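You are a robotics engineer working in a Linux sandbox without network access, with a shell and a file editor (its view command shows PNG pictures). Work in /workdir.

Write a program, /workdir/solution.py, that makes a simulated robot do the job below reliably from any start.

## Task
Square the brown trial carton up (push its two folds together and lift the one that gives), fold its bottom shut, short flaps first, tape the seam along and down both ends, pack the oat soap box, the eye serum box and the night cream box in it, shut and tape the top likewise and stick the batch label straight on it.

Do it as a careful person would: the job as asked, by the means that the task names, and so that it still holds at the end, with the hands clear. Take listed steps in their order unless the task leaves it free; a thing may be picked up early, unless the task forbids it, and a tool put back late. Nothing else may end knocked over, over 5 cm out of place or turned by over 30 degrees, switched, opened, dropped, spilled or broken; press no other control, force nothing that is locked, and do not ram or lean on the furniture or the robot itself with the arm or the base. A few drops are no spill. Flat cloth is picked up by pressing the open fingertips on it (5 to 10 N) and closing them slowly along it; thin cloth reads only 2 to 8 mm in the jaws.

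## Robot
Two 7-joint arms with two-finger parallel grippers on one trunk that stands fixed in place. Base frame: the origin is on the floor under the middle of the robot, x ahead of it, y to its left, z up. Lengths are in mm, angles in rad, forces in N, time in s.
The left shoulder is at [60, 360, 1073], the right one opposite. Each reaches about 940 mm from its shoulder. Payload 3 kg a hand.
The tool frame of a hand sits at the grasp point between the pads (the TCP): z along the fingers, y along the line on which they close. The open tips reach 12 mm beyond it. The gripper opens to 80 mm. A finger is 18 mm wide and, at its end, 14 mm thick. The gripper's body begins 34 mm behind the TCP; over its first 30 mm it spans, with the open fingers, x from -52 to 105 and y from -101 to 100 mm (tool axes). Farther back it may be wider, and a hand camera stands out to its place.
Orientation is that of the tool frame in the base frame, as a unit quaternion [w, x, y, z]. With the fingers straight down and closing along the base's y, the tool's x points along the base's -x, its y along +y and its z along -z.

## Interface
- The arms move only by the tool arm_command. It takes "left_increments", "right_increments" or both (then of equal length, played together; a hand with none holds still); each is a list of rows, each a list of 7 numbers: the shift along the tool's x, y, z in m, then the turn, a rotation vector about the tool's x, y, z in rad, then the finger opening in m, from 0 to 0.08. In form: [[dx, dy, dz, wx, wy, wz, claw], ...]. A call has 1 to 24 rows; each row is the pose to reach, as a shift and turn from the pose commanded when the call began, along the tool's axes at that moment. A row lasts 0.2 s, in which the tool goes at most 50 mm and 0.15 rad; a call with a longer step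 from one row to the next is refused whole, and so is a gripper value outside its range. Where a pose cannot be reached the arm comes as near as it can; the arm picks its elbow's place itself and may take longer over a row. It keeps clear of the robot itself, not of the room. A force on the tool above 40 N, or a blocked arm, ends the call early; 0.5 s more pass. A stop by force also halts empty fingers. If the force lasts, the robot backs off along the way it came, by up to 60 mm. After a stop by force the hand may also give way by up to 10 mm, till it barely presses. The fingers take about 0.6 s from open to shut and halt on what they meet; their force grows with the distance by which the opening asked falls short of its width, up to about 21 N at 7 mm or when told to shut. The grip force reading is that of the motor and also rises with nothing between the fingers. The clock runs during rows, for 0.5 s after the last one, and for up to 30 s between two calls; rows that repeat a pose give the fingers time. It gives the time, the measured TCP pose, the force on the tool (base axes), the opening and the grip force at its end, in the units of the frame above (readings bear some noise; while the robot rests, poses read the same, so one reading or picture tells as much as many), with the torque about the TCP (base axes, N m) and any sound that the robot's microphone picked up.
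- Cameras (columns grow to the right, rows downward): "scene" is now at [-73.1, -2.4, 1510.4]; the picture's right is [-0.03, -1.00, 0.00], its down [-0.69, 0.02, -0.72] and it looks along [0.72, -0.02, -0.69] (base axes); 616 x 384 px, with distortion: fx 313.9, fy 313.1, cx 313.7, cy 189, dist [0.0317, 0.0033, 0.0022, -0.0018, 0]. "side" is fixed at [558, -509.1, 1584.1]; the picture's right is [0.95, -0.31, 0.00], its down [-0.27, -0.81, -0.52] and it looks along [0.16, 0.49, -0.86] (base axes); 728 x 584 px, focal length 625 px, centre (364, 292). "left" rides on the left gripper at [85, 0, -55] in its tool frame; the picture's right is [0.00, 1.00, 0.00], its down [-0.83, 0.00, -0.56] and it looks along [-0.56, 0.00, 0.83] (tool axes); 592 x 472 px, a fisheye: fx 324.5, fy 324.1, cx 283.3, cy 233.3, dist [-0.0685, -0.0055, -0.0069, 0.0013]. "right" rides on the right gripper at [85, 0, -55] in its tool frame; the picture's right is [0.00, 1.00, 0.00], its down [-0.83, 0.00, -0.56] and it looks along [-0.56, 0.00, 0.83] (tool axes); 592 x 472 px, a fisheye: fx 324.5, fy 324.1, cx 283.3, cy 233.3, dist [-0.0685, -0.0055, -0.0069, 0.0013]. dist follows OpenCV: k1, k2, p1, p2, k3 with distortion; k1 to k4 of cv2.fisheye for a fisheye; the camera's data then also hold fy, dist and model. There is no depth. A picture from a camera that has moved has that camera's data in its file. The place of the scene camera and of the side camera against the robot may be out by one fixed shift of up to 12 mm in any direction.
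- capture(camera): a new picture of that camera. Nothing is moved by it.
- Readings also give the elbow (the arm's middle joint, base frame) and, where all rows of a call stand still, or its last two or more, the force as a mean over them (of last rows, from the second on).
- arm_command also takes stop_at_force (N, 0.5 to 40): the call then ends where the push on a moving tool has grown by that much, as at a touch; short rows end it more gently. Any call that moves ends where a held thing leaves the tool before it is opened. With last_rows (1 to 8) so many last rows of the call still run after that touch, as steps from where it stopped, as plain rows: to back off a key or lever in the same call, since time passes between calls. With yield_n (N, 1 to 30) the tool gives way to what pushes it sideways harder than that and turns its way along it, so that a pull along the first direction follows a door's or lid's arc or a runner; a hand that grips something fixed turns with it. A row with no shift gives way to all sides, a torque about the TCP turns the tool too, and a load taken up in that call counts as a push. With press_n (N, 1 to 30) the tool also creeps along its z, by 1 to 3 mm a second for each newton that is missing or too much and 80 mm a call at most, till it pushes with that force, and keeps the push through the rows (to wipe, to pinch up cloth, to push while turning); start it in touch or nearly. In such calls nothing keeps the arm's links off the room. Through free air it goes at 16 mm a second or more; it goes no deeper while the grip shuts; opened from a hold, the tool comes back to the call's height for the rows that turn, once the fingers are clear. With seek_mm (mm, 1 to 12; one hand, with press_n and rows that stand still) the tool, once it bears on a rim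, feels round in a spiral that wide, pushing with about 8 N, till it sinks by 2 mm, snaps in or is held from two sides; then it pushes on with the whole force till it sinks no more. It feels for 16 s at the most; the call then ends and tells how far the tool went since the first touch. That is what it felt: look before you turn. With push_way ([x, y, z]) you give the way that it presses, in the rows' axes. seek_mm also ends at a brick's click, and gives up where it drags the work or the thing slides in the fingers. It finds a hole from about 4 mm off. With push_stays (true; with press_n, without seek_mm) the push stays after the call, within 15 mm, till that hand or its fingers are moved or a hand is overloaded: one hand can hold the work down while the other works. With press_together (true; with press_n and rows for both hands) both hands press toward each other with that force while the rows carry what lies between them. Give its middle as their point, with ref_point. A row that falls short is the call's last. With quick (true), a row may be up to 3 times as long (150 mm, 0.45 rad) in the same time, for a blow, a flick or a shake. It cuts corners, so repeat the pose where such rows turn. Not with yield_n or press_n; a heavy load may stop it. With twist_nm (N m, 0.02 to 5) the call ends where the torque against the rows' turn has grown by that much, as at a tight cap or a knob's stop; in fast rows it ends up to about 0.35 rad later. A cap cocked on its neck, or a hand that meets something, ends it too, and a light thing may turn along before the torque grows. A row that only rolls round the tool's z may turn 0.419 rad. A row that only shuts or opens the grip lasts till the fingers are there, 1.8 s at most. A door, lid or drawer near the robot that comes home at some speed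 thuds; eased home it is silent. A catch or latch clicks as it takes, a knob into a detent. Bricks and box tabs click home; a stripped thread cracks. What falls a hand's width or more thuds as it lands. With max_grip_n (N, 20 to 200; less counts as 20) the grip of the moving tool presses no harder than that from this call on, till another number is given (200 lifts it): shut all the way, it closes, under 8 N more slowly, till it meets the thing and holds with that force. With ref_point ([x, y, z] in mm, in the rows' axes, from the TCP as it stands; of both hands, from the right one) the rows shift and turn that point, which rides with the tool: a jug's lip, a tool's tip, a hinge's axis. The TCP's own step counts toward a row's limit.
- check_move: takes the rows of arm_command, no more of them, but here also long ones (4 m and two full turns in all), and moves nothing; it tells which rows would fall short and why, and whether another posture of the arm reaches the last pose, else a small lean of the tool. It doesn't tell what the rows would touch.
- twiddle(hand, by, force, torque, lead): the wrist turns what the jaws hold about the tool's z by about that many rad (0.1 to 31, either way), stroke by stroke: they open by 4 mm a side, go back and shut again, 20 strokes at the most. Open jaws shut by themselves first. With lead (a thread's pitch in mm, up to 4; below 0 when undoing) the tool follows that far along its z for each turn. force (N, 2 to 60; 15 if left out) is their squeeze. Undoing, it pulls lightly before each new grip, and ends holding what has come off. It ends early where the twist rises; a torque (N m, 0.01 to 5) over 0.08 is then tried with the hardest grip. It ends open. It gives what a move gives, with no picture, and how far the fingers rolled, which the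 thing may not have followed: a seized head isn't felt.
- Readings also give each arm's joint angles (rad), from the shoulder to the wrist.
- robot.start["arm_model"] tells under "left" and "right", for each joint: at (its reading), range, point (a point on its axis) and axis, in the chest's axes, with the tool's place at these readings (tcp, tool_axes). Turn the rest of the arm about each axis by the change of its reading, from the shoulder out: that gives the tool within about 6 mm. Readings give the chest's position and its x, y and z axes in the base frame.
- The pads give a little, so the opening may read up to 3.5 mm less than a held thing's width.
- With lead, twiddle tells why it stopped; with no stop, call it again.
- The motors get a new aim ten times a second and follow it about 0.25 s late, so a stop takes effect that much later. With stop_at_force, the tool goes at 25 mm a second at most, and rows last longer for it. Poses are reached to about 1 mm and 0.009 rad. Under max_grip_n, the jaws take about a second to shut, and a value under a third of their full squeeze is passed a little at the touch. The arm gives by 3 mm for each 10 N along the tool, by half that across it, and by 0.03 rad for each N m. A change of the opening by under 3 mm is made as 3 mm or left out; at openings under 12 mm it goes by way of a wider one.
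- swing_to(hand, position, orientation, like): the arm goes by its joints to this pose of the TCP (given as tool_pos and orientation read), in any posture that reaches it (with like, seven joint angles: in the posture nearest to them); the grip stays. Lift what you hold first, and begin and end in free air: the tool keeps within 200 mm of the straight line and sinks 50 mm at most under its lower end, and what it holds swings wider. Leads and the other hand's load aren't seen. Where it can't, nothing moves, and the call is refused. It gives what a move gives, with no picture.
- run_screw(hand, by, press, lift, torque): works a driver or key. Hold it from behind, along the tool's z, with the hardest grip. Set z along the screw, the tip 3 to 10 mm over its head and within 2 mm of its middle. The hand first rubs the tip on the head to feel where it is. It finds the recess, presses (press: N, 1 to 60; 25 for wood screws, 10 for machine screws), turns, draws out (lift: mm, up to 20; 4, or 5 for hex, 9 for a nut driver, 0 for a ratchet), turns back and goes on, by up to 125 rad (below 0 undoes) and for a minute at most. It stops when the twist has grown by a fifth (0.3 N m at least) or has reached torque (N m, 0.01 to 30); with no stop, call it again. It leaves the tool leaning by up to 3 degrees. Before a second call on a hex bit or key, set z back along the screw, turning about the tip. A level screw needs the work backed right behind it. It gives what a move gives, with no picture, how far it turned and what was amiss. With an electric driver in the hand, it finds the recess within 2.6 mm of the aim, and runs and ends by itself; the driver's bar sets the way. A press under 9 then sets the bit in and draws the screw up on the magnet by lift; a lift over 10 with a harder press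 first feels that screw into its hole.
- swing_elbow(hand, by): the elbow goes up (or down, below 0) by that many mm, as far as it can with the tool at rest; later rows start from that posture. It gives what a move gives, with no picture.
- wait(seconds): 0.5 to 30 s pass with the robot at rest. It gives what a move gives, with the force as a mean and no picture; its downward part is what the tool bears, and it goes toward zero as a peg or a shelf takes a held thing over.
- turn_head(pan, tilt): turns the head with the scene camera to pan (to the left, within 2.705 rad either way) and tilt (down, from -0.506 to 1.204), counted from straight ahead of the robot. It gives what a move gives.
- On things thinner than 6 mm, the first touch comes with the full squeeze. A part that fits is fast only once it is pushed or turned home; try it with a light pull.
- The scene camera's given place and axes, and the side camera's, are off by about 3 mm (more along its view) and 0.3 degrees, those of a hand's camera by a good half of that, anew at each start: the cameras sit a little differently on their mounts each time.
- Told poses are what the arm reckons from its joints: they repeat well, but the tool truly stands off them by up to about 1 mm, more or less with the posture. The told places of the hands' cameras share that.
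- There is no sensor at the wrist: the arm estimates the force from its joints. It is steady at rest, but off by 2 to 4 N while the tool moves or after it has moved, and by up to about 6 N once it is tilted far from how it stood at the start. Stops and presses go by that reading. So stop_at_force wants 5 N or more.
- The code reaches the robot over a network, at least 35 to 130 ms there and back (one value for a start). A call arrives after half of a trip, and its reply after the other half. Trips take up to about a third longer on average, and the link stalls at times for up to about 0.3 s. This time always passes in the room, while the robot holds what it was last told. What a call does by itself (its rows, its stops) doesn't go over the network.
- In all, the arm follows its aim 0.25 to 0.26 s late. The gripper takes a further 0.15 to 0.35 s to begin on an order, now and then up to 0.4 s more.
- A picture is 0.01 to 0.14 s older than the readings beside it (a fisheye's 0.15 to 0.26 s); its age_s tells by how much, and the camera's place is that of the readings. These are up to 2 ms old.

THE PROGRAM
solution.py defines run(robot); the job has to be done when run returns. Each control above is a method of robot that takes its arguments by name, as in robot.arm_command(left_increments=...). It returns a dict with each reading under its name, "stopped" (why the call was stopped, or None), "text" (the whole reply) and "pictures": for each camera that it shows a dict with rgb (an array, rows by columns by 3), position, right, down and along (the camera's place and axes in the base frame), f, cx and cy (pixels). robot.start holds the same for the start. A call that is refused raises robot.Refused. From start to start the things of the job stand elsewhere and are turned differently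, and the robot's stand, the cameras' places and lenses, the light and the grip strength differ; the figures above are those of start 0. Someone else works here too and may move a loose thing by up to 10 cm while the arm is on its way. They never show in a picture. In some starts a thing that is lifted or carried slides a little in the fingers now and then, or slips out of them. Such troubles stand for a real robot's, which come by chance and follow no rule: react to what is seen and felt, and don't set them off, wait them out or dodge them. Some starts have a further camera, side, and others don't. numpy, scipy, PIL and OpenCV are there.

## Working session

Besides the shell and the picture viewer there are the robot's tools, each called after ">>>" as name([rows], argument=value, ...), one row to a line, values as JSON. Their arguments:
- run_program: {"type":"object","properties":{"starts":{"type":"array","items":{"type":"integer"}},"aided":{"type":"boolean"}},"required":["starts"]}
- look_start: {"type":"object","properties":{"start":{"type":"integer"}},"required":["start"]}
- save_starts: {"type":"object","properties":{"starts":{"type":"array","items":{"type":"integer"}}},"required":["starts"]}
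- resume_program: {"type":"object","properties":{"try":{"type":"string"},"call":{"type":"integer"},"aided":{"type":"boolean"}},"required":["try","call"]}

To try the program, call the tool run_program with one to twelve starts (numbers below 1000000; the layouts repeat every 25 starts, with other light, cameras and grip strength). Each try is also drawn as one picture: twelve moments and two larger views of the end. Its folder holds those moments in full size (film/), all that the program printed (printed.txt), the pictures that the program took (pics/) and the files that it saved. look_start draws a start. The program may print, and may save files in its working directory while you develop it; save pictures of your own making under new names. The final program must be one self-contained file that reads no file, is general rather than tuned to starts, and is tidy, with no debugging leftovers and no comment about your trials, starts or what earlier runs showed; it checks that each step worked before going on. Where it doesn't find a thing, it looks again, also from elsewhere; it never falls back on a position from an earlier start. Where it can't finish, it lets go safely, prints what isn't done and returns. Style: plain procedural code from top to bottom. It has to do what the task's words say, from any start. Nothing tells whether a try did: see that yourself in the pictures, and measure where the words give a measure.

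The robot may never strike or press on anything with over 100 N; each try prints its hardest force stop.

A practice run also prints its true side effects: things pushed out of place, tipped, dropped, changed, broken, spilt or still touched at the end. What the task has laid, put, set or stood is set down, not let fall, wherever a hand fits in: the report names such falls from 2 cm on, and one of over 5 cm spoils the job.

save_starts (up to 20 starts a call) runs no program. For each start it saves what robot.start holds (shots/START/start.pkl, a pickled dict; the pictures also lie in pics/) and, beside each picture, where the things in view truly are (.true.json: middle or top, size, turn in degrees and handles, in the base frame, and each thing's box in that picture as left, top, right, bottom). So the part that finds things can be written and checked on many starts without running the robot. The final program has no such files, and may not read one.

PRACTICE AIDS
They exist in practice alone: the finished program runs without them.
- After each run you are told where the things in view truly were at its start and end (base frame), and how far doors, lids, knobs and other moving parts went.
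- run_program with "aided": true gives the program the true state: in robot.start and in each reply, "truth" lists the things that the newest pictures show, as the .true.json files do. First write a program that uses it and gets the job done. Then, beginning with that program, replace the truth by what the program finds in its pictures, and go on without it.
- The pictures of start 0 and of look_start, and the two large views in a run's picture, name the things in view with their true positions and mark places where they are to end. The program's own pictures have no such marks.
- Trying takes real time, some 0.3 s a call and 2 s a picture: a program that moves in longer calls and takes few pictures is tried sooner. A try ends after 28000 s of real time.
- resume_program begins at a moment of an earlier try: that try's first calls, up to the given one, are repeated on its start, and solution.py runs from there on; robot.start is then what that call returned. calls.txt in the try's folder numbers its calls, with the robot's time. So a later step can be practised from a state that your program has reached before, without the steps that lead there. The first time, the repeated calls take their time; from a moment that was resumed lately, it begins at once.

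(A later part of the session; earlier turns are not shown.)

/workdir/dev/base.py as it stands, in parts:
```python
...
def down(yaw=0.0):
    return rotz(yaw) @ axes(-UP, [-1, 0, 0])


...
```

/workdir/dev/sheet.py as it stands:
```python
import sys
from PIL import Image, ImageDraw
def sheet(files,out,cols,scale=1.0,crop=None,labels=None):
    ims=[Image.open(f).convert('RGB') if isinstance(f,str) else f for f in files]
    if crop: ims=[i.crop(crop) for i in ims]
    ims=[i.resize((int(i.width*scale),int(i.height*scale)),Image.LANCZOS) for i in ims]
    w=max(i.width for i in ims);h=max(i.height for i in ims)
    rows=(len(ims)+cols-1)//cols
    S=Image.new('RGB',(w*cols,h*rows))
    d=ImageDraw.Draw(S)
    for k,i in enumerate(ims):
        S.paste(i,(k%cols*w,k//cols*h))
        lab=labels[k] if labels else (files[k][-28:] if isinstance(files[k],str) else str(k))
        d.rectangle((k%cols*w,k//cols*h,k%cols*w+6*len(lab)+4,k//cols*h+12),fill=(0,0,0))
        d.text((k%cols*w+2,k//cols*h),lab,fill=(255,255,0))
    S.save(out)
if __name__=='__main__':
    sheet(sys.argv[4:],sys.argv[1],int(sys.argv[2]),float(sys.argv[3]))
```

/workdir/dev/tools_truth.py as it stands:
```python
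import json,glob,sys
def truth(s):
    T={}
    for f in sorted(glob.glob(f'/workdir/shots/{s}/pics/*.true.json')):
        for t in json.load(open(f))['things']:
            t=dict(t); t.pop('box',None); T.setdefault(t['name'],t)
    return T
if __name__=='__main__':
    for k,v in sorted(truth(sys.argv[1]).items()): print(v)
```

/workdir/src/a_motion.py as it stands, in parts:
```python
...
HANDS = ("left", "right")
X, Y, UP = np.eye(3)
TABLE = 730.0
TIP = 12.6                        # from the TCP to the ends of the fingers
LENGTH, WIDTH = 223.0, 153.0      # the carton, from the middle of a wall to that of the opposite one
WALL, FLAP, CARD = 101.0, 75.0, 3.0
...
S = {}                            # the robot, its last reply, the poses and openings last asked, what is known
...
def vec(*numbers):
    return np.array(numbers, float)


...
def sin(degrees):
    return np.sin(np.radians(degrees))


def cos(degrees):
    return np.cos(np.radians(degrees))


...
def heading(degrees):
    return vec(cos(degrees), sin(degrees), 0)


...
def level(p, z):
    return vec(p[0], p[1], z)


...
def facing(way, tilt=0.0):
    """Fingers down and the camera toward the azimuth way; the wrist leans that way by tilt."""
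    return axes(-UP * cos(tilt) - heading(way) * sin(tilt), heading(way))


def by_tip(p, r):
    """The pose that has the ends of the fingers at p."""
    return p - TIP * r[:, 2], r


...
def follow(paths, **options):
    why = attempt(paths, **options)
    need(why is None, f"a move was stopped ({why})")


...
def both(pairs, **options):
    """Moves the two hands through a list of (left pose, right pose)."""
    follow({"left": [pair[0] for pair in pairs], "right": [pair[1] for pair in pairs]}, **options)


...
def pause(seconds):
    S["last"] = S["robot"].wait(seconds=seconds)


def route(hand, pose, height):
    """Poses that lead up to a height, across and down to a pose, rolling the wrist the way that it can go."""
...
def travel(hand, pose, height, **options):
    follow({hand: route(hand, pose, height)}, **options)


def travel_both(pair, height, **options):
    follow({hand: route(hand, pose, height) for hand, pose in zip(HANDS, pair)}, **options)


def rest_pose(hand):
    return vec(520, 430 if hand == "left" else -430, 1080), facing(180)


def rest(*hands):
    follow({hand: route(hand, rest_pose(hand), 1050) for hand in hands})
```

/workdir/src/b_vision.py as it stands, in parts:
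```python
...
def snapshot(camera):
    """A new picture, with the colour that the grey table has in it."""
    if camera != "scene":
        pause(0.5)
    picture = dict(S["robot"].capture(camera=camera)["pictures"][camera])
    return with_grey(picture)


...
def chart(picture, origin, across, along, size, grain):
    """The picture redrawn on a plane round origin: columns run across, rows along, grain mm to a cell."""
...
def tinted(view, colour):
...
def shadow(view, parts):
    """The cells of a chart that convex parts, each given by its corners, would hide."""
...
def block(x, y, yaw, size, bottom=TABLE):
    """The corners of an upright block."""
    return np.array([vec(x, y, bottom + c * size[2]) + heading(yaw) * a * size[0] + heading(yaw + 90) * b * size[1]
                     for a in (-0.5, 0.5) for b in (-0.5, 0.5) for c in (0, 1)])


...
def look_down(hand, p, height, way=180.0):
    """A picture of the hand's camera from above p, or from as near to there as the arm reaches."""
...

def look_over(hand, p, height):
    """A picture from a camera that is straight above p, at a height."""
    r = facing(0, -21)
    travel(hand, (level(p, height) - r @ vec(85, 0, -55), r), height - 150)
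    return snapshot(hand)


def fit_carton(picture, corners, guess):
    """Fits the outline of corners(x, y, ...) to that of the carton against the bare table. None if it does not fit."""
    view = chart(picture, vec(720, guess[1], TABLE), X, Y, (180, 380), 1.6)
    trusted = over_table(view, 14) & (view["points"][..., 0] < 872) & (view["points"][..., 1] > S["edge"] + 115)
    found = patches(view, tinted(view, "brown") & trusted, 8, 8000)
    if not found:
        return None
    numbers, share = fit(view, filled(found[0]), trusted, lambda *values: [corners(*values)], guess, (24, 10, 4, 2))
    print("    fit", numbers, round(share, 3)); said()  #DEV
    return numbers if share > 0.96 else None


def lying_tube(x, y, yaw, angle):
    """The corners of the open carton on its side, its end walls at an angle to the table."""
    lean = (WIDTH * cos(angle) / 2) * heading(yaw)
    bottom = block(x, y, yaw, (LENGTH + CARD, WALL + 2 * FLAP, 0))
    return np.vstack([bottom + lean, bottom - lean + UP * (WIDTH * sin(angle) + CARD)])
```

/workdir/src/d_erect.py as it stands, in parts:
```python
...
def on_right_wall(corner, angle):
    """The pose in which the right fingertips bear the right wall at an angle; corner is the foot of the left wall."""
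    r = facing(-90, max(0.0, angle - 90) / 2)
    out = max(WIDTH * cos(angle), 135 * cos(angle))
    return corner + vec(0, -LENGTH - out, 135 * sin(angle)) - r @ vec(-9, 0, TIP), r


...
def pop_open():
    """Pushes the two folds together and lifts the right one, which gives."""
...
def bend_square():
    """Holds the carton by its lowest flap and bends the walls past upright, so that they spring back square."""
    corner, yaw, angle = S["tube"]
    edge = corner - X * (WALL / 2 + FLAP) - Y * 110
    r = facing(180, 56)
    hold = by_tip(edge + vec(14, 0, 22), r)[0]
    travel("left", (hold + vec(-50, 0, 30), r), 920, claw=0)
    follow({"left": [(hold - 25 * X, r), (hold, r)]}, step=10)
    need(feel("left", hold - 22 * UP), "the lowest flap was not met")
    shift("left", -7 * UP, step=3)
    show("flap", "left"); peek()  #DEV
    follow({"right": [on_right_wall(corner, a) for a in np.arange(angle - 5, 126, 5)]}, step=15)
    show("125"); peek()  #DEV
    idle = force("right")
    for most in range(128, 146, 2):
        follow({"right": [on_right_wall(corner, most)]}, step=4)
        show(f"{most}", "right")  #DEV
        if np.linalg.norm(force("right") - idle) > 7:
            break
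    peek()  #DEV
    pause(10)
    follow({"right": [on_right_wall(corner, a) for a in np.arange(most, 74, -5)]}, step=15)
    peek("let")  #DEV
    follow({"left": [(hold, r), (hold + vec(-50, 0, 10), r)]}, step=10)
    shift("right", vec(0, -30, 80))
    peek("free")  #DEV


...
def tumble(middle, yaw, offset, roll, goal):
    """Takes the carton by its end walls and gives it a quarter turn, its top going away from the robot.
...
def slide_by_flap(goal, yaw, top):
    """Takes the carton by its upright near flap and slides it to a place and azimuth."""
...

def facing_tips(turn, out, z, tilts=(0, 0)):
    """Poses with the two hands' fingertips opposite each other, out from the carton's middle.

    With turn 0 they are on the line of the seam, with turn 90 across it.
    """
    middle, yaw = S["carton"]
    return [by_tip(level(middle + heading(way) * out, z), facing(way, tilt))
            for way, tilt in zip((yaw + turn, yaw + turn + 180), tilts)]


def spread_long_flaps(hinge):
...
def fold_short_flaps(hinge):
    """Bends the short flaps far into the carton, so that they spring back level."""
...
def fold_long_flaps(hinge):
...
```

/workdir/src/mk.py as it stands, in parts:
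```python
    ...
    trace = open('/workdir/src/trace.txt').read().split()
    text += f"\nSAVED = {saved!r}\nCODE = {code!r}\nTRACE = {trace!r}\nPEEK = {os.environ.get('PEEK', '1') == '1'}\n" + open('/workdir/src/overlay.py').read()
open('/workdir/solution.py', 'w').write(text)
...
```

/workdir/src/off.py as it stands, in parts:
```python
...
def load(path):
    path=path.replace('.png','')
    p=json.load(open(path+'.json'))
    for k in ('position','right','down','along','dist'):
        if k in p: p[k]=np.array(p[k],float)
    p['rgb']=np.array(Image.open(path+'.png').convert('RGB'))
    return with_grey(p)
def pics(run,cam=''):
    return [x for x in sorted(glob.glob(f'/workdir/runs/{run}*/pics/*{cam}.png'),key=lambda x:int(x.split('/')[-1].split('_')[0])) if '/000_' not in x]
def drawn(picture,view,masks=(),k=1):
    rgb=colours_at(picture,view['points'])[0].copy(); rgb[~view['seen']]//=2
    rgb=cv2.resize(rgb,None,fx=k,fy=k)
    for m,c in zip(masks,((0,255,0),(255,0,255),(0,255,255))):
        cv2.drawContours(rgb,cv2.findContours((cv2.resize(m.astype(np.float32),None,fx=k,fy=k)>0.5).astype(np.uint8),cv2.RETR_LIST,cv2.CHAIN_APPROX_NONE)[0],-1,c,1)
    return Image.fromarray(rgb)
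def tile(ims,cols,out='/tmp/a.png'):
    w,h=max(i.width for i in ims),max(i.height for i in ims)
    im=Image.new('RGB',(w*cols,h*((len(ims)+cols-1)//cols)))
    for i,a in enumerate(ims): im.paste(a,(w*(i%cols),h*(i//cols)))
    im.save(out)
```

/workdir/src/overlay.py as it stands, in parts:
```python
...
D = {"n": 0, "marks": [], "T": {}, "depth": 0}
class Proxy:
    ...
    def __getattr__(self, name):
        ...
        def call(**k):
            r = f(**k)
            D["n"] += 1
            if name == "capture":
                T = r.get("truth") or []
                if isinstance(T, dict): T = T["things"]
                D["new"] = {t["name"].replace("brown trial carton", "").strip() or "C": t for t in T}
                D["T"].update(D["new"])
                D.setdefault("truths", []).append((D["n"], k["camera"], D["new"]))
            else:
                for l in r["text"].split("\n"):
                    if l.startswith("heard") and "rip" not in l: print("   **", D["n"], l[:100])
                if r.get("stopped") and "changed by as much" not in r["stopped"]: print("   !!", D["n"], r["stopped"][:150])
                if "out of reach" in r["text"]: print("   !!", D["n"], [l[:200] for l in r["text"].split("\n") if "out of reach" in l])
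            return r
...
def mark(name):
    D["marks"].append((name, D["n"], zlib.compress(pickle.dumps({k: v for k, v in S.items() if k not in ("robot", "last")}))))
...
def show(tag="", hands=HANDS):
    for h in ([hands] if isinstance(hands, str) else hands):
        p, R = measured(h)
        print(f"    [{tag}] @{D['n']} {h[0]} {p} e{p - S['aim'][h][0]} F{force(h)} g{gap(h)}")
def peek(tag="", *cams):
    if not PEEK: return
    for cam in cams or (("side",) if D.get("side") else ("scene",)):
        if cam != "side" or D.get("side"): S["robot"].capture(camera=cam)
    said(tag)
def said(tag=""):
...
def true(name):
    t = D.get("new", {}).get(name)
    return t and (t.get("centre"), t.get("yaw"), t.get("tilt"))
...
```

```bash
cd /workdir; ls runs/042*/; tail -n +10 $(find runs/042* -name log.txt) | cut -c1-200
```

```text
calls.txt
film
film.png
log.txt
pics
printed.txt
solution.py
state.pkl
    raise RuntimeError(trouble)
RuntimeError: a move was stopped (stopped in row 20 (right hand): the force on the tool passed its limit at 40 N (the readings are from after the stop); the commanded pose is now the measured one)

END @99 t=174.4 real=16
```

```bash
cd /workdir; head -9 runs/042*/log.txt | cut -c1-200; python3 dev/sheet.py /tmp/a.png 2 1.0 runs/042*/film/0[9]*.png runs/042*/film/1*.png
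```

```text
> bend_square @92 t=159
    [flap] @97 l [582.7  37.8 747.5] e[ 0.4 -0.4  6.7] F[ 1.6 -1.2 15. ] g0.0
    T  @98 bb=0 bt=0 bw=154 fb=-0 ft=0 lb=0 lt=0 lw=26 rb=-0 rt=-0 | C [704.0, 34.0, 732.0] y-90 t0 | inside [659.0, 34.0, 808.0] y-90 tNone
   !! 99 stopped in row 20 (right hand): the force on the tool passed its limit at 40 N (the readings are from after the stop); the commanded pose is now the m
DEV EXC 99     ~~~~~~^^^^^^^^^^^^^^^^^^^^^^^^^^^^^^^^^^^^^^^^^^^^^^^^^^^^^^^^^^^^^^^^^^^^^^^^^^^^^^^^^^^^^^
  File "solution.py", line 200, in follow
    need(why is None, f"a move was stopped ({why})")
    ~~~~^^^^^^^^^^^^^^^^^^^^^^^^^^^^^^^^^^^^^^^^^^^^
  File "solution.py", line 145, in need
```

View /tmp/a.png

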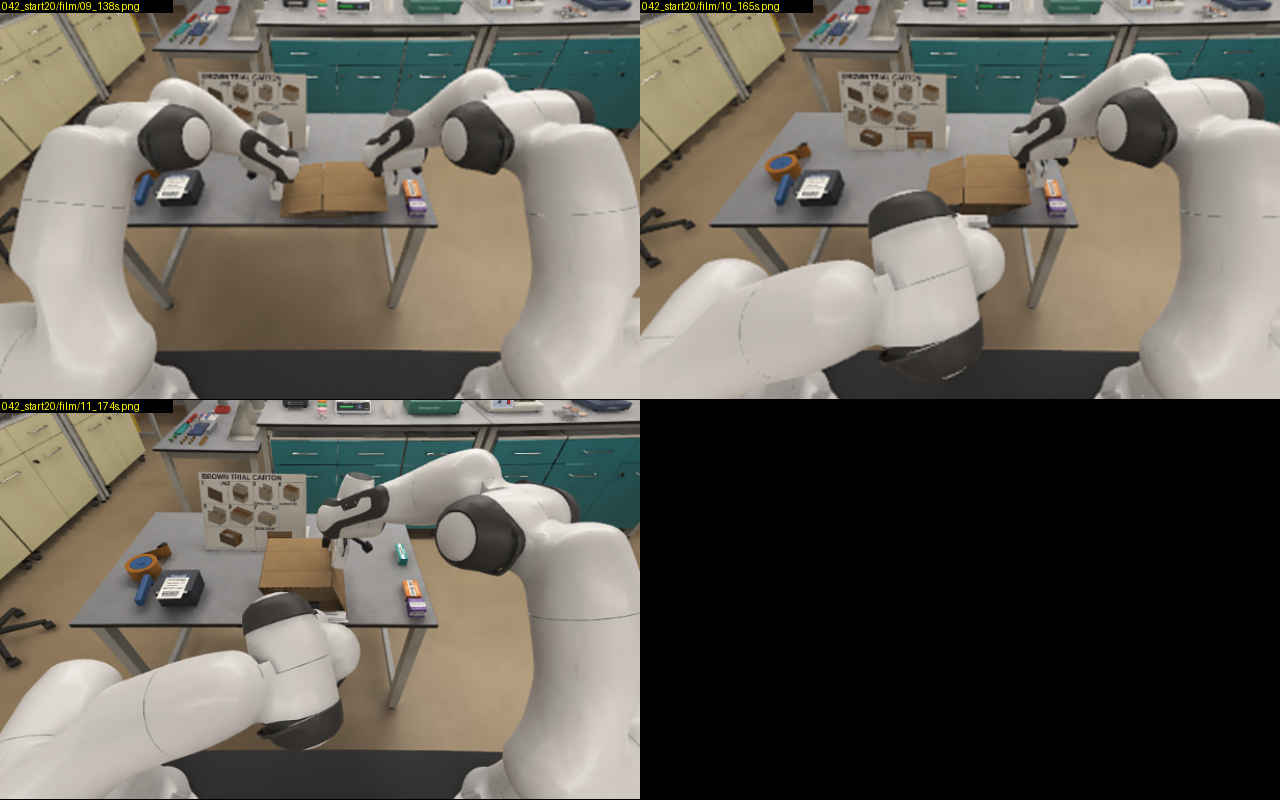

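```bash
cd /workdir/src
python3 - <<'E'
p='/workdir/src/d_erect.py'; t=open(p).read()
t=t.replace('''    out = max(WIDTH * cos(angle), 135 * cos(angle))
    return corner + vec(0, -LENGTH - out, 135 * sin(angle)) - r @ vec(-9, 0, TIP), r''','''    tip = vec(0, -WIDTH * cos(angle), WIDTH * sin(angle)) - 14 * (UP if angle < 90 else vec(0, -cos(angle), sin(angle)))
    return corner - LENGTH * Y + tip - r @ vec(-9, 0, TIP), r''')
t=t.replace('''-7 * UP, step=3''','''-9 * UP, step=3''').replace("np.arange(angle - 5, 126, 5)]}, step=15","np.arange(angle - 5, 126, 5)]}, step=8")
open(p,'w').write(t)
E
cat > /tmp/code.py <<'E'
pop_open(); bend_square()
c=S["tube"][0]+vec(0,-110,0)
rest("right")
def tube(pic): return fit_carton(pic, lying_tube, (c[0],c[1],90,90))
n=tube(look_down("left",c+vec(-115,0,0),1100)); tube(look_down("left",c+vec(-85,0,0),1200))
if n is None: n=vec(703.5,41.5,90.8,92)
tumble(vec(n[0],n[1],808.5), n[2], vec(-20,0,40), -35, vec(705,n[1],855.5)); peek()
rest("left")
def standing(x,y,yaw): return block(x,y,yaw,(226,156,252))
n=fit_carton(look_over("right",vec(705,n[1],0),1300), standing, (705,n[1],90))
S["carton"]=vec(n[0],n[1],TABLE),n[2]
slide_by_flap(vec(705,-20,TABLE),45,982.5)
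n=fit_carton(look_over("right",vec(705,-20,0),1300), standing, (705,-20,45))
S["carton"]=vec(n[0],n[1],TABLE),n[2]
spread_long_flaps(907.5); fold_short_flaps(907.5); fold_long_flaps(907.5)
E
./mk.py dev "$(cat /tmp/code.py)" 041 pop_open
```

```text
resume 041_start20 call 68
```

>>> resume_program(try="041_start20", call=68, aided=true)

```text
start 20: the program ran to its end; ended at 283 s after 78 calls; force stops 0; side effects: none; picture: runs/043_start20/film.png
truly, at the start (base frame, mm): brown trial carton middle [655.0, 301.0, 732.0], turned -81.0 degrees; oat soap box middle [682.0, -10.0, 745.0], turned -157.0 degrees; brown trial carton inside top [611.0, 294.0, 808.0], turned -81.0 degrees; eye serum box middle [864.0, -2.0, 747.0], turned -134.0 degrees; night cream box middle [713.0, -260.0, 750.0], turned -39.0 degrees; batch label middle [652.0, 507.0, 805.0], turned -88.0 degrees; brown trial carton left bottom flap middle [565.0, 323.0, 738.0], turned to 0.0 degrees (shut 90.0, open 0.0); brown trial carton front bottom flap middle [567.0, 288.0, 732.0], turned to 0.0 degrees (shut 90.0, open 0.0); brown trial carton left wall middle [649.0, 336.0, 738.0], turned to 2.0 degrees (shut 90.0, open 0.0); label feeder middle [678.0, 508.0, 767.0], turned -88.0 degrees; brown trial carton left top flap middle [733.0, 348.0, 738.0], turned to 0.0 degrees (shut 90.0, open 0.0); brown trial carton back bottom flap middle [589.0, 139.0, 741.0], turned to 0.0 degrees (shut 90.0, open 0.0); brown trial carton front top flap middle [742.0, 314.0, 732.0], turned to 0.0 degrees (shut 90.0, open 0.0); brown trial carton back wall middle [677.0, 153.0, 741.0], turned to 178.0 degrees (shut 90.0, open 0.0); brown trial carton back top flap middle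 [765.0, 166.0, 741.0], turned to 0.0 degrees (shut 90.0, open 0.0)
truly, at the end (base frame, mm): brown trial carton middle [649.0, 33.0, 856.0], turned -135.0 degrees; oat soap box middle [694.0, -304.0, 745.0], turned -180.0 degrees; brown trial carton inside top [704.0, -22.0, 901.0], turned -135.0 degrees; eye serum box middle [905.0, -302.0, 747.0], turned -179.0 degrees; night cream box middle [608.0, -303.0, 750.0], turned -90.0 degrees; batch label middle [652.0, 507.0, 805.0], turned -88.0 degrees; brown trial carton front bottom flap middle [649.0, 33.0, 945.0], turned to 0.1 degrees (shut 90.0, open 0.0); brown trial carton back bottom flap middle [758.0, -77.0, 945.0], turned to 0.0 degrees (shut 90.0, open 0.0); brown trial carton left bottom flap middle [782.0, 57.0, 941.0], turned to 0.1 degrees (shut 90.0, open 0.0); brown trial carton right bottom flap middle [624.0, -101.0, 941.0], turned to -0.0 degrees (shut 90.0, open 0.0); brown trial carton back wall middle [758.0, -77.0, 856.0], turned to 90.3 degrees (shut 90.0, open 0.0); brown trial carton left wall middle [783.0, 57.0, 856.0], turned to 89.7 degrees (shut 90.0, open 0.0); brown trial carton right wall middle [624.0, -101.0, 856.0], turned to 89.7 degrees (shut 90.0, open 0.0); brown trial carton front top flap middle [649.0, 32.0, 768.0], turned to 0.4 degrees (shut 90.0, open 0.0); brown trial carton back top flap middle [757.0, -76.0, 768.0], turned to 0.6 degrees (shut 90.0, open 0.0); brown trial carton left top flap middle [782.0, 57.0, 772.0], turned to 0.0 degrees (shut 90.0, open 0.0)
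truly, parts that move: brown trial carton left bottom flap turns from 90 (shut) to 0 (open) degrees: 0 at the start, 0 to 0.1 on the way, 0.1 at the end; brown trial carton front bottom flap turns from 90 (shut) to 0 (open) degrees: 0 at the start, -0.2 to 0.1 on the way, 0.1 at the end; brown trial carton left wall turns from 90 (shut) to 0 (open) degrees: 2 at the start, 2 to 135 on the way, 89.7 at the end; brown trial carton left top flap turns from 90 (shut) to 0 (open) degrees: 0 at the start, 0 to 0 on the way, 0 at the end; brown trial carton back bottom flap turns from 90 (shut) to 0 (open) degrees: 0 at the start, 0 to 0 on the way, 0 at the end; brown trial carton front top flap turns from 90 (shut) to 0 (open) degrees: 0 at the start, 0 to 0.4 on the way, 0.4 at the end; brown trial carton back wall turns from 90 (shut) to 0 (open) degrees: 178 at the start, 45 to 178 on the way, 90.3 at the end; brown trial carton back top flap turns from 90 (shut) to 0 (open) degrees: 0 at the start, 0 to 0.6 on the way, 0.6 at the end

END @146 t=282.8 real=259
```

```bash
cd /workdir; tail -n +21 runs/043*/log.txt | sed 's/| inside.*//' | cut -c1-170
```

```text
    [held] @86 l [704.6 157.3 746.4] e[ 0.4  0.5 -0.3] F[ 0.5  2.8 -0.6] g44.2
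    [held] @86 r [ 703.3 -147.4  865.2] e[-0.9  3.9 -0.9] F[ 1.6 -0.5 -0.5] g44.4
    T  @87 bb=0 bt=0 bw=111 fb=0 ft=0 lb=0 lt=0 lw=69 rb=-0 
    [let] @88 l [704.7 157.3 747.5] e[0.5 0.5 0.8] F[0.7 3.3 0.6] g43.9
    [let] @88 r [ 703.7 -225.1  778.9] e[-0.5  2.9 -2. ] F[ 1.9 -2.3  1.3] g44.4
    T  @89 bb=0 bt=0 bw=157 fb=0 ft=0 lb=0 lt=0 lw=23 rb=-0 
    corner [704.2 147.8 730. ]
    T  @92 bb=0 bt=0 bw=157 fb=0 ft=0 lb=0 lt=0 lw=23 rb=-0 
> bend_square @92 t=159
    [flap] @97 l [582.5  36.3 747.3] e[ 0.2 -1.5  8.7] F[ 3.   0.  18.3] g0.0
    T  @98 bb=0 bt=0 bw=157 fb=-0 ft=0 lb=0 lt=0 lw=23 rb=-0 | C [703.0, 33.0, 732.0] y-90 t0 
    [125] @100 l [582.5  36.4 747.3] e[ 0.2 -1.4  8.7] F[ 2.5 -0.3 18.5] g0.0
    [125] @100 r [703.4  -8.2 853.4] e[-0.8 -0.4  0.2] F[ 3.  -1.6  1. ] g44.4
    T  @101 bb=0 bt=0 bw=52 fb=-0 ft=0 lb=0 lt=0 lw=128 rb=-0 | C [703.0, 33.0, 732.0] y-90 t0 
    [128] @102 r [703.6  -2.1 849.6] e[-0.6  0.1  1.1] F[ 1.5 -1.5 -0.5] g44.2
    [130] @103 r [703.3   1.  845.5] e[-0.9 -0.4  0.3] F[ 1.9 -0.7  2.1] g44.4
    [132] @104 r [703.4   4.6 842.6] e[-0.8 -0.3  0.8] F[2.7 0.2 1.8] g44.4
    [134] @105 r [704.4   5.7 841.7] e[ 0.2 -2.6  3.4] F[-1.9 -4.5  5.6] g43.7
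    T  @106 bb=0 bt=0 bw=45 fb=-0 ft=0 lb=0 lt=0 lw=135 rb=-0 rt=-0 | C [703.0, 33.0, 732.0] y-90 t0 
    T let @109 bb=0 bt=0 bw=88 fb=-0 ft=0 lb=0 lt=0 lw=92 rb=-0 | C [703.0, 34.0, 732.0] y-90 t0 
    T free @112 bb=0 bt=0 bw=88 fb=-0 ft=0 lb=0 lt=0 lw=92 rb=-0 | C [703.0, 34.0, 732.0] y-90 t0 
    fit [706.4  30.7  90.3  97.2] 0.981
    T  @116 bb=0 bt=0 bw=88 fb=-0 lb=0 lt=0 lw=92 rb=-0 rt=-0 rw=92 | mid [703.5  37.  809. ] az 89.7 | C [703.0, 34.0, 732.0] y-90 t0 
    fit [705.8  24.   90.  101.9] 0.985
    T  @119 bb=0 bt=0 bw=88 lb=0 lt=0 lw=92 rb=-0 rt=-0 rw=92 | mid [703.5  37.  809. ] az 89.7 | C [703.0, 34.0, 732.0] y-90 t0 
> tumble @119 t=216
    [clasp 113.3] @122 l [684.2 158.4 851. ] e[0.1 3.9 0. ] F[-0.7  5.6 -2.3] g49.9
    [clasp 113.3] @122 r [686.1 -96.9 851.3] e[ 0.8 -3.6  0.3] F[ 5.2 -5.   5.4] g50.6
    [turned] @124 l [747.2 157.4 897.4] e[0.2 2.9 0.5] F[-0.4  5.2 -0.4] g49.9
    [turned] @124 r [747.9 -97.2 897. ] e[ 0.9 -4.1  0.1] F[ 2.6 -5.1  5.7] g50.4
    T  @125 bb=0 bt=0 bw=90 fb=0 lb=0 lt=0 lw=90 rb=-0 rt=-0 rw=90 | mid [706.  30. 878.] az 90.0 | C [629.0, 30.0, 878.0] y-90 t90 
    [down] @126 l [747.3 157.8 877.7] e[0.3 3.3 0.8] F[ 0.1  5.2 -1. ] g49.9
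    [down] @126 r [747.9 -96.9 876.1] e[ 0.9 -3.8 -0.8] F[ 2.8 -4.7  6.3] g50.4
    T  @129 bb=0 bt=0 bw=90 fb=0 lb=0 lt=0 lw=90 rb=-0 rt=-0 rw=90 | mid [707.5  30.5 856. ] az 89.7 | C [630.0, 31.0, 856.0] y-90 t90 
    fit [710.3  33.   89.5] 0.981
    T  @134 bb=0 bw=90 fb=0 lb=0 lw=90 rb=-0 rw=90 | mid [707.5  30.5 856. ] az 89.7 | C [630.0, 31.0, 856.0] y-90 t90 
> slide_by_flap @134 t=252
    [flap] @137 r [633.3  33.4 975.9] e[-0.5 -0.2  0.4] F[ 3.   1.3 -0.7] g3.5
    fit [706.7 -19.9  45.2] 0.986
    T  @144 bb=0 bw=90 fb=0 lb=0 lw=90 rb=-0 rw=90 | mid [703.5 -22.  856. ] az 44.8 | C [649.0, 33.0, 856.0] y-135 t90 
> spread_long_flaps @144 t=275
   !! 146 ['left hand out of reach, approached as far as the arm can: row 3 (row 3: the arm would meet the other arm; short by 8.0 mm and 0.0 rad)']
DEV EXC 146     ~~~~~~^^^^^^^^^^^^^^^^^^^^^^^^^^^^^^^^^^^^^^^^^^^^^^^^^^^^^^^^^^^^^^^^^^^^^^^^^^^^^^^^^^^^^^^^
  File "solution.py", line 200, in follow
    need(why is None, f"a move was stopped ({why})")
    ~~~~^^^^^^^^^^^^^^^^^^^^^^^^^^^^^^^^^^^^^^^^^^^^
  File "solution.py", line 145, in need
    raise RuntimeError(trouble)
RuntimeError: a move was stopped (out of reach)

END @146 t=282.8 real=259
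```

```bash
cd /workdir; python3 - <<'E'
exec(open('/workdir/src/off.py').read())
S['front'],S['edge']=556,-365
fs=pics('043','left'); print([f[-14:] for f in fs])
ims=[]
for f in fs[-2:]:
    p=load(f); ims.append(Image.fromarray(p['rgb']))
    view = chart(p, vec(720, 38, TABLE), X, Y, (200, 300), 1.6)
    m=tinted(view,'brown')
    ims.append(drawn(p,view,[m,shadow(view,[lying_tube(703.5,37,89.7,92)])],1.3))
tile(ims,4)
E
```

```text
['s/086_left.png', 's/143_left.png', 's/146_left.png']
```

View /tmp/a.png

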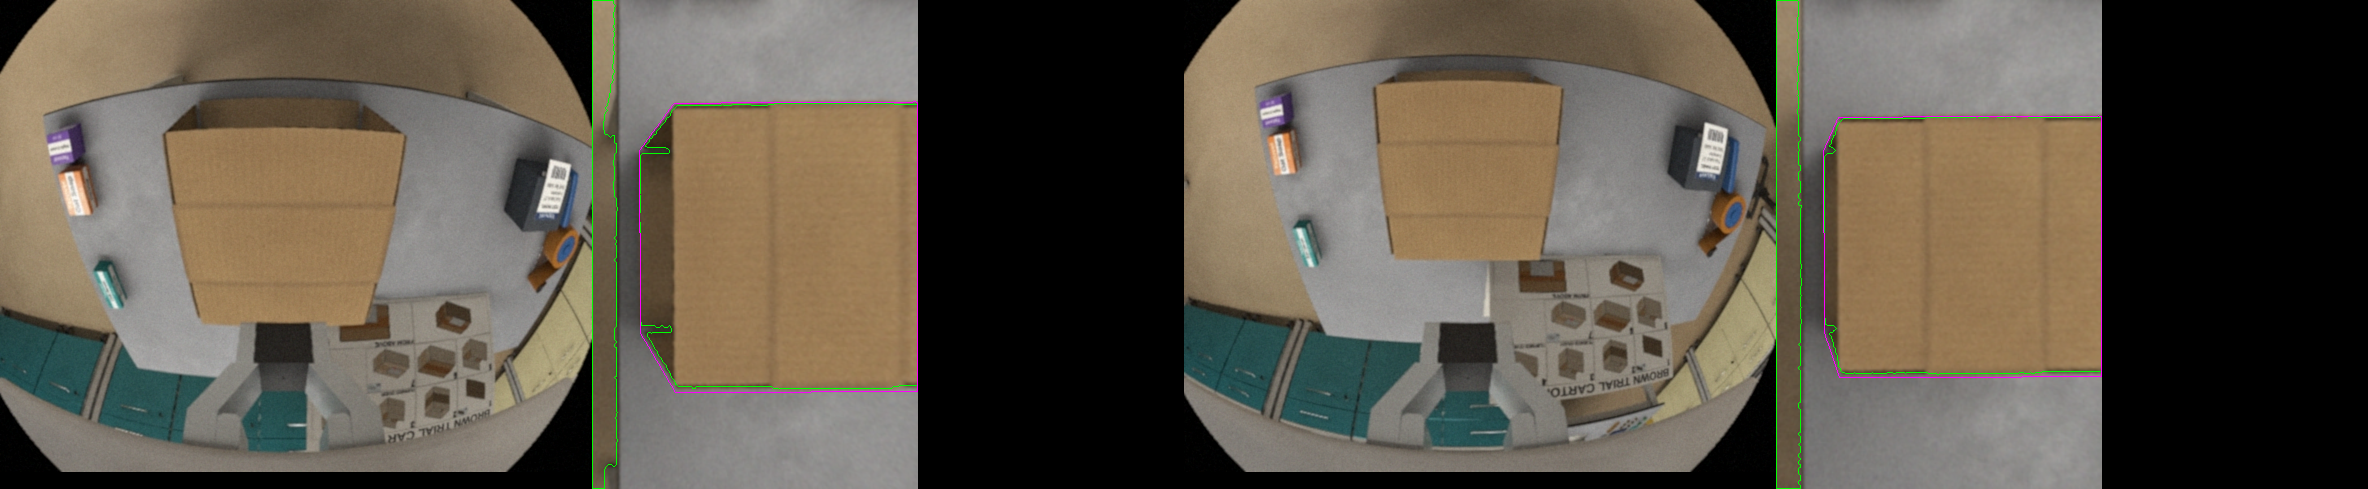

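```bash
cd /workdir/src
python3 - <<'E'
p='/workdir/src/b_vision.py'; t=open(p).read()
a=t.index('def look_over'); b=t.index('def fit_carton')
t=t[:a]+'''def look_from(hand, eye, way=0.0, tilt=-21.0):
    """A picture taken with the hand's camera at eye; by default it looks straight down."""
    r = facing(way, tilt)
    pose = eye - r @ vec(85, 0, -55), r
    travel(hand, pose, max(pose[0][2] - 60, S["clear"]))
    return snapshot(hand)


'''+t[b:]
t=t.replace("(LENGTH + CARD, WALL + 2 * FLAP, 0))","(LENGTH + CARD - 1, WALL + 2 * FLAP - 4, 0))")
open(p,'w').write(t)
p='/workdir/src/d_erect.py'; t=open(p).read()
a=t.index('def facing_tips')
t=t[:a]+'''def facing_tips(turn, out, z):
    """Poses with the two hands' fingertips opposite each other, out from the carton's middle.

    With turn 0 they are on the line of the seam, with turn 90 across it. The wrists lean apart where the hands
    are close, and together where the far one would be out of reach.
    """
    middle, yaw = S["carton"]
    tilt = np.interp(out, (46, 58, 87, 132), (12, 10, 0, -12))
    return [by_tip(level(middle + heading(way) * out, z), facing(way, tilt)) for way in (yaw + turn, yaw + turn + 180)]


def spread_long_flaps(hinge):
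    travel_both(facing_tips(90, 100, hinge + 110), hinge + 140, claw=0)
    both([facing_tips(90, 58, hinge + 100), facing_tips(90, 58, hinge + 55)], step=15)
    both([facing_tips(90, 66 + 55 * sin(bend), hinge + 2 + 55 * cos(bend)) for bend in range(0, 81, 10)], step=10)
    pause(2)
    both([facing_tips(90, 110, hinge + 110)])
    peek("spread")  #DEV


def fold_short_flaps(hinge):
    """Bends the short flaps far into the carton, so that they spring back level."""
    low = hinge - 4
    both([facing_tips(45, 130, hinge + 110), facing_tips(0, 132, hinge + 100)])
    both([facing_tips(0, 130, low + 50)], step=15)
    both([facing_tips(0, 121 - 50 * sin(bend), low + 2 + 50 * cos(bend)) for bend in range(0, 91, 10)], step=10)
    both([facing_tips(0, out, low - deep) for out, deep in ((64, 15), (68, 32), (87, 32))], step=8)
    pause(3)
    show("deep"); peek()  #DEV
    both([facing_tips(0, 64, low - 25), facing_tips(0, 64, low + 40), facing_tips(0, 70, hinge + 100)], step=15)
    peek("shorts")  #DEV


def fold_long_flaps(hinge):
    both([facing_tips(45, 130, hinge + 100), facing_tips(90, 150, hinge + 90)])
    both([facing_tips(90, 152, hinge + 32)], step=15)
    both([facing_tips(90, 100, hinge + 45), facing_tips(90, 58, hinge + 42)], step=10)
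    both([facing_tips(90, 48, hinge + 25), facing_tips(90, 46, hinge + 1)], step=8)
    pause(3)
    show("long"); peek()  #DEV
    both([facing_tips(90, 50, hinge + 70), facing_tips(90, 100, hinge + 130)])
    peek("longs")  #DEV
'''
open(p,'w').write(t)
E
cat > /tmp/code.py <<'E'
spread_long_flaps(907.5); fold_short_flaps(907.5); fold_long_flaps(907.5)
rest("right"); rest("left"); snapshot("scene"); said()
look_from("left", vec(700, S["edge"]+1010, 1100), 180, -10); said(); print(true("blue tape gun"))
look_down("left", vec(720, S["edge"]+1030, 0), 960); said(); print(true("blue tape gun"))
look_down("left", vec(680, S["edge"]+880, 0), 960); print(true("batch label"))
mark("done")
E
./mk.py dev "$(cat /tmp/code.py)" 043 spread_long_flaps
```

```text
resume 043_start20 call 144
```

>>> resume_program(try="043_start20", call=144, aided=true)

```text
start 20: the program ran to its end; ended at 280 s after 1 calls; force stops 0; side effects: none; picture: runs/044_start20/film.png
truly, at the start (base frame, mm): brown trial carton middle [655.0, 301.0, 732.0], turned -81.0 degrees; oat soap box middle [682.0, -10.0, 745.0], turned -157.0 degrees; brown trial carton inside top [611.0, 294.0, 808.0], turned -81.0 degrees; eye serum box middle [864.0, -2.0, 747.0], turned -134.0 degrees; night cream box middle [713.0, -260.0, 750.0], turned -39.0 degrees; batch label middle [652.0, 507.0, 805.0], turned -88.0 degrees; brown trial carton left bottom flap middle [565.0, 323.0, 738.0], turned to 0.0 degrees (shut 90.0, open 0.0); brown trial carton front bottom flap middle [567.0, 288.0, 732.0], turned to 0.0 degrees (shut 90.0, open 0.0); brown trial carton left wall middle [649.0, 336.0, 738.0], turned to 2.0 degrees (shut 90.0, open 0.0); label feeder middle [678.0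, 508.0, 767.0], turned -88.0 degrees; brown trial carton left top flap middle [733.0, 348.0, 738.0], turned to 0.0 degrees (shut 90.0, open 0.0); brown trial carton back bottom flap middle [589.0, 139.0, 741.0], turned to 0.0 degrees (shut 90.0, open 0.0); brown trial carton front top flap middle [742.0, 314.0, 732.0], turned to 0.0 degrees (shut 90.0, open 0.0); brown trial carton back wall middle [677.0, 153.0, 741.0], turned to 178.0 degrees (shut 90.0, open 0.0); brown trial carton back top flap middle [765.0, 166.0, 741.0], turned to 0.0 degrees (shut 90.0, open 0.0)
truly, at the end (base frame, mm): brown trial carton middle [649.0, 33.0, 856.0], turned -135.0 degrees; oat soap box middle [694.0, -304.0, 745.0], turned -180.0 degrees; brown trial carton inside top [704.0, -22.0, 901.0], turned -135.0 degrees; eye serum box middle [905.0, -302.0, 747.0], turned -179.0 degrees; night cream box middle [608.0, -303.0, 750.0], turned -90.0 degrees; batch label middle [652.0, 507.0, 805.0], turned -88.0 degrees; brown trial carton back bottom flap middle [758.0, -77.0, 945.0], turned to 0.0 degrees (shut 90.0, open 0.0); brown trial carton front bottom flap middle [649.0, 33.0, 945.0], turned to 0.1 degrees (shut 90.0, open 0.0); brown trial carton left bottom flap middle [782.0, 57.0, 941.0], turned to 0.1 degrees (shut 90.0, open 0.0); brown trial carton right bottom flap middle [624.0, -101.0, 941.0], turned to -0.0 degrees (shut 90.0, open 0.0); brown trial carton back wall middle [758.0, -77.0, 856.0], turned to 90.3 degrees (shut 90.0, open 0.0); brown trial carton left wall middle [783.0, 57.0, 856.0], turned to 89.7 degrees (shut 90.0, open 0.0); brown trial carton right wall middle [624.0, -101.0, 856.0], turned to 89.7 degrees (shut 90.0, open 0.0); brown trial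 carton back top flap middle [757.0, -76.0, 768.0], turned to 0.6 degrees (shut 90.0, open 0.0); brown trial carton front top flap middle [649.0, 32.0, 768.0], turned to 0.4 degrees (shut 90.0, open 0.0); brown trial carton left top flap middle [782.0, 57.0, 772.0], turned to 0.0 degrees (shut 90.0, open 0.0)
truly, parts that move: brown trial carton left bottom flap turns from 90 (shut) to 0 (open) degrees: 0 at the start, 0 to 0.1 on the way, 0.1 at the end; brown trial carton front bottom flap turns from 90 (shut) to 0 (open) degrees: 0 at the start, -0.2 to 0.1 on the way, 0.1 at the end; brown trial carton left wall turns from 90 (shut) to 0 (open) degrees: 2 at the start, 2 to 135 on the way, 89.7 at the end; brown trial carton left top flap turns from 90 (shut) to 0 (open) degrees: 0 at the start, 0 to 0 on the way, 0 at the end; brown trial carton back bottom flap turns from 90 (shut) to 0 (open) degrees: 0 at the start, 0 to 0 on the way, 0 at the end; brown trial carton front top flap turns from 90 (shut) to 0 (open) degrees: 0 at the start, 0 to 0.4 on the way, 0.4 at the end; brown trial carton back wall turns from 90 (shut) to 0 (open) degrees: 178 at the start, 45 to 178 on the way, 90.3 at the end; brown trial carton back top flap turns from 90 (shut) to 0 (open) degrees: 0 at the start, 0 to 0.6 on the way, 0.6 at the end

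END @145 t=280.1 real=5
```

```bash
cd /workdir; cat runs/044*/log.txt | sed 's/| inside.*//' | cut -c1-170; python3 - <<'E'
exec(open('/workdir/src/off.py').read())
fs=pics('044'); sheet(fs[-4:],'/tmp/a.png',2)
E
```

```text
> spread_long_flaps @144 t=275
   !! 145 ['left hand out of reach, approached as far as the arm can: row 13 (row 13: the arm would meet the other arm; short by 21.0 mm and 0.035 rad)']
DEV EXC 145     ~~~~~~^^^^^^^^^^^^^^^^^^^^^^^^^^^^^^^^^^^^^^^^^^^^^^^^^^^^^^^^^^^^^^^^^^^^^^^^^^^^^^^^^
  File "solution.py", line 200, in follow
    need(why is None, f"a move was stopped ({why})")
    ~~~~^^^^^^^^^^^^^^^^^^^^^^^^^^^^^^^^^^^^^^^^^^^^
  File "solution.py", line 145, in need
    raise RuntimeError(trouble)
RuntimeError: a move was stopped (out of reach)

END @145 t=280.1 real=5
```

View /tmp/a.png

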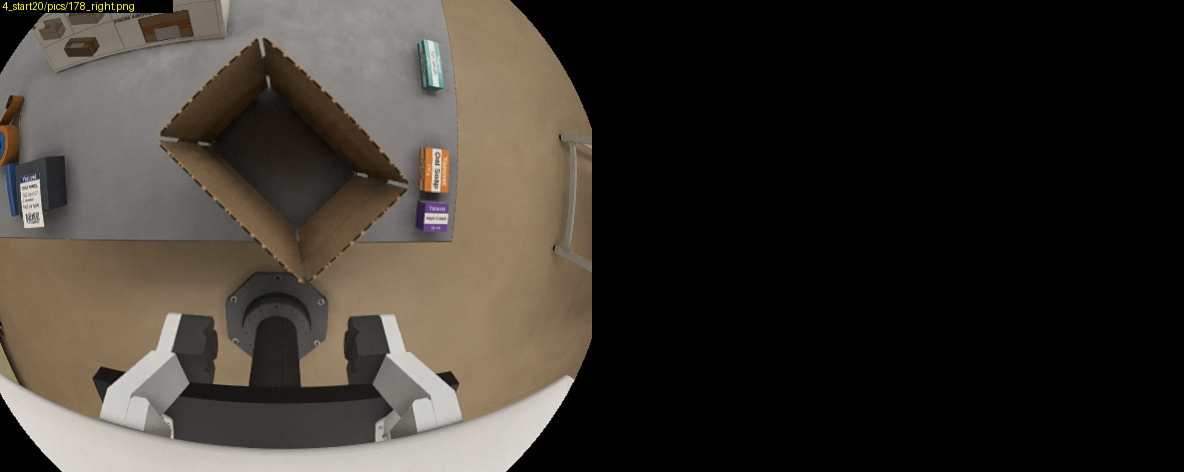

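```bash
cd /workdir; python3 dev/sheet.py /tmp/a.png 2 1.0 runs/043*/film/11*.png runs/044*/film/11*.png; head -8 runs/027*/printed.txt | cut -c1-200
```

```text
[grip] 296.0 l [622.5   0.5 975.3] e[-0.5 -0.5  0.3] F[0.4 0.2 0.2] g3.4
(array([710.,   0., 856.]), array([0.7, 0.7, 0. ]))
     bb=0 bw=91 fb=-0 ft=0 lb=0 lt=0 lw=89 rb=0 rt=-0 rw=89 | C [656.0, 55.0, 856.0] y-135 t90 | inside [710.0, 1.0, 901.0] y-135 tNone
[in] 305.2 l [ 663.2   45.3 1019.3] e[-0.6 -0.9  0.4] F[-1.5 -0.8  0.3] g0.0
[in] 305.2 r [ 752.1  -41.7 1021.8] e[ 0.9 -0.5  1.8] F[-0.7 -0.4  0.9] g0.0
[-0.7  0.8  1.3  1.9 -1.   0.7  0.2] [ 0.2  0.8  0.4  1.1 -0.4  1.3 -1.7]
[spread] 308.8 l [620.9  88.4 932.8] e[-0.4 -0.3  2.3] F[-1.2  1.   6. ] g0.0
[spread] 308.8 r [794.9 -83.6 936. ] e[1.2 0.1 4.5] F[1.7 1.9 5.2] g0.0
```

View /tmp/a.png

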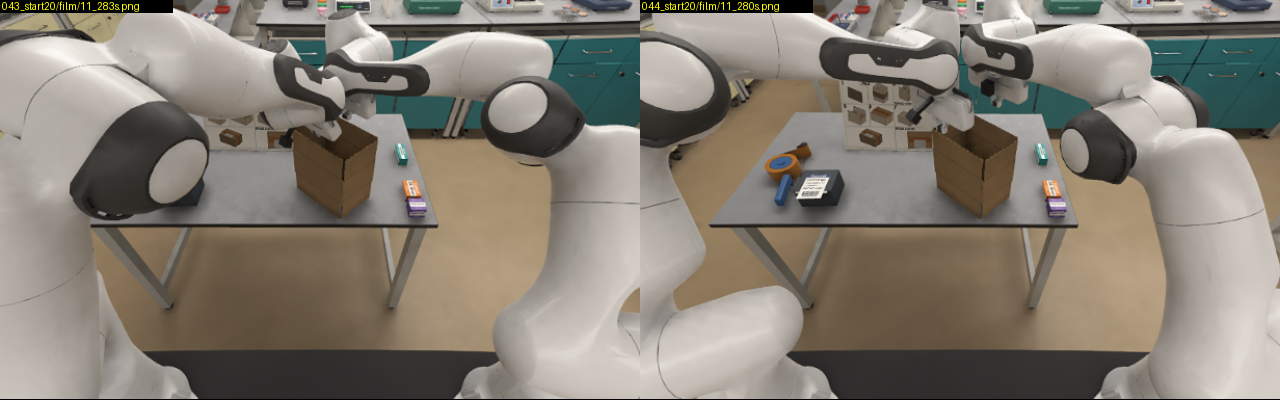

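```bash
cd /workdir/src
python3 - <<'E'
p='/workdir/src/overlay.py'; t=open(p).read()
t=t.replace('''            else:
                for l in r["text"]''','''            else:
                open("joints.txt", "a").write(f"{D['n']} {name} " + " | ".join(f"{np.array(r[h + '_tool_pos'])} {np.round(np.degrees(r[h + '_joint angles'])).astype(int)} {np.round(r[h + '_elbow']).astype(int)}" for h in HANDS) + "\\n")
                for l in r["text"]''')
open(p,'w').write(t)
p='/workdir/src/a_motion.py'; t=open(p).read()
a=t.index('def rest_pose')
t=t[:a]+'''def rest(*hands):
    """Takes hands out of the way and brings their arms back to the same posture each time."""
    poses = {hand: (vec(520, 430 if hand == "left" else -430, 1080), facing(180)) for hand in hands}
    follow({hand: route(hand, pose, 1050) for hand, pose in poses.items()})
    for hand, (p, _) in poses.items():
        S["last"] = S["robot"].swing_to(hand=hand, position=p.tolist(), orientation=[0.0, 0.0, 1.0, 0.0], like=POSTURE[hand])
'''
t=t.replace('''
S = {} ''','''POSTURE = {"left": [-0.15, 0.0, 0.0, 2.2, 0.0, 0.95, -0.15], "right": [-0.15, 0.0, 0.0, 2.2, 0.0, 0.95, -0.15]}

S = {} ''')
open(p,'w').write(t)
p='/workdir/src/d_erect.py'; t=open(p).read()
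t=t.replace('''    travel_both(facing_tips(90, 100, hinge + 110), hinge + 140, claw=0)''','''    rest("right")
    travel_both(facing_tips(90, 100, hinge + 110), hinge + 140, claw=0)''')
open(p,'w').write(t)
E
sed -i '1s/^/rest("left"); /' /tmp/code.py
./mk.py dev "$(cat /tmp/code.py)" 043 spread_long_flaps
```

```text
resume 043_start20 call 144
```

>>> resume_program(try="043_start20", call=144, aided=true)

```text
start 20: the program ran to its end; ended at 295 s after 6 calls; force stops 0; side effects: none; picture: runs/045_start20/film.png
truly, at the start (base frame, mm): brown trial carton middle [655.0, 301.0, 732.0], turned -81.0 degrees; oat soap box middle [682.0, -10.0, 745.0], turned -157.0 degrees; brown trial carton inside top [611.0, 294.0, 808.0], turned -81.0 degrees; eye serum box middle [864.0, -2.0, 747.0], turned -134.0 degrees; night cream box middle [713.0, -260.0, 750.0], turned -39.0 degrees; batch label middle [652.0, 507.0, 805.0], turned -88.0 degrees; brown trial carton left bottom flap middle [565.0, 323.0, 738.0], turned to 0.0 degrees (shut 90.0, open 0.0); brown trial carton front bottom flap middle [567.0, 288.0, 732.0], turned to 0.0 degrees (shut 90.0, open 0.0); brown trial carton left wall middle [649.0, 336.0, 738.0], turned to 2.0 degrees (shut 90.0, open 0.0); label feeder middle [678.0, 508.0, 767.0], turned -88.0 degrees; brown trial carton left top flap middle [733.0, 348.0, 738.0], turned to 0.0 degrees (shut 90.0, open 0.0); brown trial carton back bottom flap middle [589.0, 139.0, 741.0], turned to 0.0 degrees (shut 90.0, open 0.0); brown trial carton front top flap middle [742.0, 314.0, 732.0], turned to 0.0 degrees (shut 90.0, open 0.0); brown trial carton back wall middle [677.0, 153.0, 741.0], turned to 178.0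 degrees (shut 90.0, open 0.0); brown trial carton back top flap middle [765.0, 166.0, 741.0], turned to 0.0 degrees (shut 90.0, open 0.0)
truly, at the end (base frame, mm): brown trial carton middle [649.0, 33.0, 856.0], turned -135.0 degrees; oat soap box middle [694.0, -304.0, 745.0], turned -180.0 degrees; brown trial carton inside top [704.0, -22.0, 901.0], turned -135.0 degrees; eye serum box middle [905.0, -302.0, 747.0], turned -179.0 degrees; night cream box middle [608.0, -303.0, 750.0], turned -90.0 degrees; batch label middle [652.0, 507.0, 805.0], turned -88.0 degrees; brown trial carton back bottom flap middle [758.0, -77.0, 945.0], turned to 0.0 degrees (shut 90.0, open 0.0); brown trial carton front bottom flap middle [649.0, 33.0, 945.0], turned to 0.1 degrees (shut 90.0, open 0.0); brown trial carton left bottom flap middle [782.0, 57.0, 941.0], turned to 0.1 degrees (shut 90.0, open 0.0); brown trial carton right bottom flap middle [624.0, -101.0, 941.0], turned to -0.0 degrees (shut 90.0, open 0.0); brown trial carton back wall middle [758.0, -77.0, 856.0], turned to 90.3 degrees (shut 90.0, open 0.0); brown trial carton left wall middle [783.0, 57.0, 856.0], turned to 89.7 degrees (shut 90.0, open 0.0); brown trial carton right wall middle [624.0, -101.0, 856.0], turned to 89.7 degrees (shut 90.0, open 0.0); brown trial carton back top flap middle [757.0, -76.0, 768.0], turned to 0.6 degrees (shut 90.0, open 0.0); brown trial carton front top flap middle [649.0, 32.0, 768.0], turned to 0.4 degrees (shut 90.0, open 0.0); brown trial carton left top flap middle [782.0, 57.0, 772.0], turned to 0.0 degrees (shut 90.0, open 0.0)
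truly, parts that move: brown trial carton left bottom flap turns from 90 (shut) to 0 (open) degrees: 0 at the start, 0 to 0.1 on the way, 0.1 at the end; brown trial carton front bottom flap turns from 90 (shut) to 0 (open) degrees: 0 at the start, 0 to 0.1 on the way, 0.1 at the end; brown trial carton left wall turns from 90 (shut) to 0 (open) degrees: 2 at the start, 2 to 89.7 on the way, 89.7 at the end; brown trial carton left top flap turns from 90 (shut) to 0 (open) degrees: 0 at the start, 0 to 0 on the way, 0 at the end; brown trial carton back bottom flap turns from 90 (shut) to 0 (open) degrees: 0 at the start, 0 to 0 on the way, 0 at the end; brown trial carton front top flap turns from 90 (shut) to 0 (open) degrees: 0 at the start, 0 to 0.4 on the way, 0.4 at the end; brown trial carton back wall turns from 90 (shut) to 0 (open) degrees: 178 at the start, 90.3 to 178 on the way, 90.3 at the end; brown trial carton back top flap turns from 90 (shut) to 0 (open) degrees: 0 at the start, 0 to 0.6 on the way, 0.6 at the end

END @150 t=295.4 real=19
```

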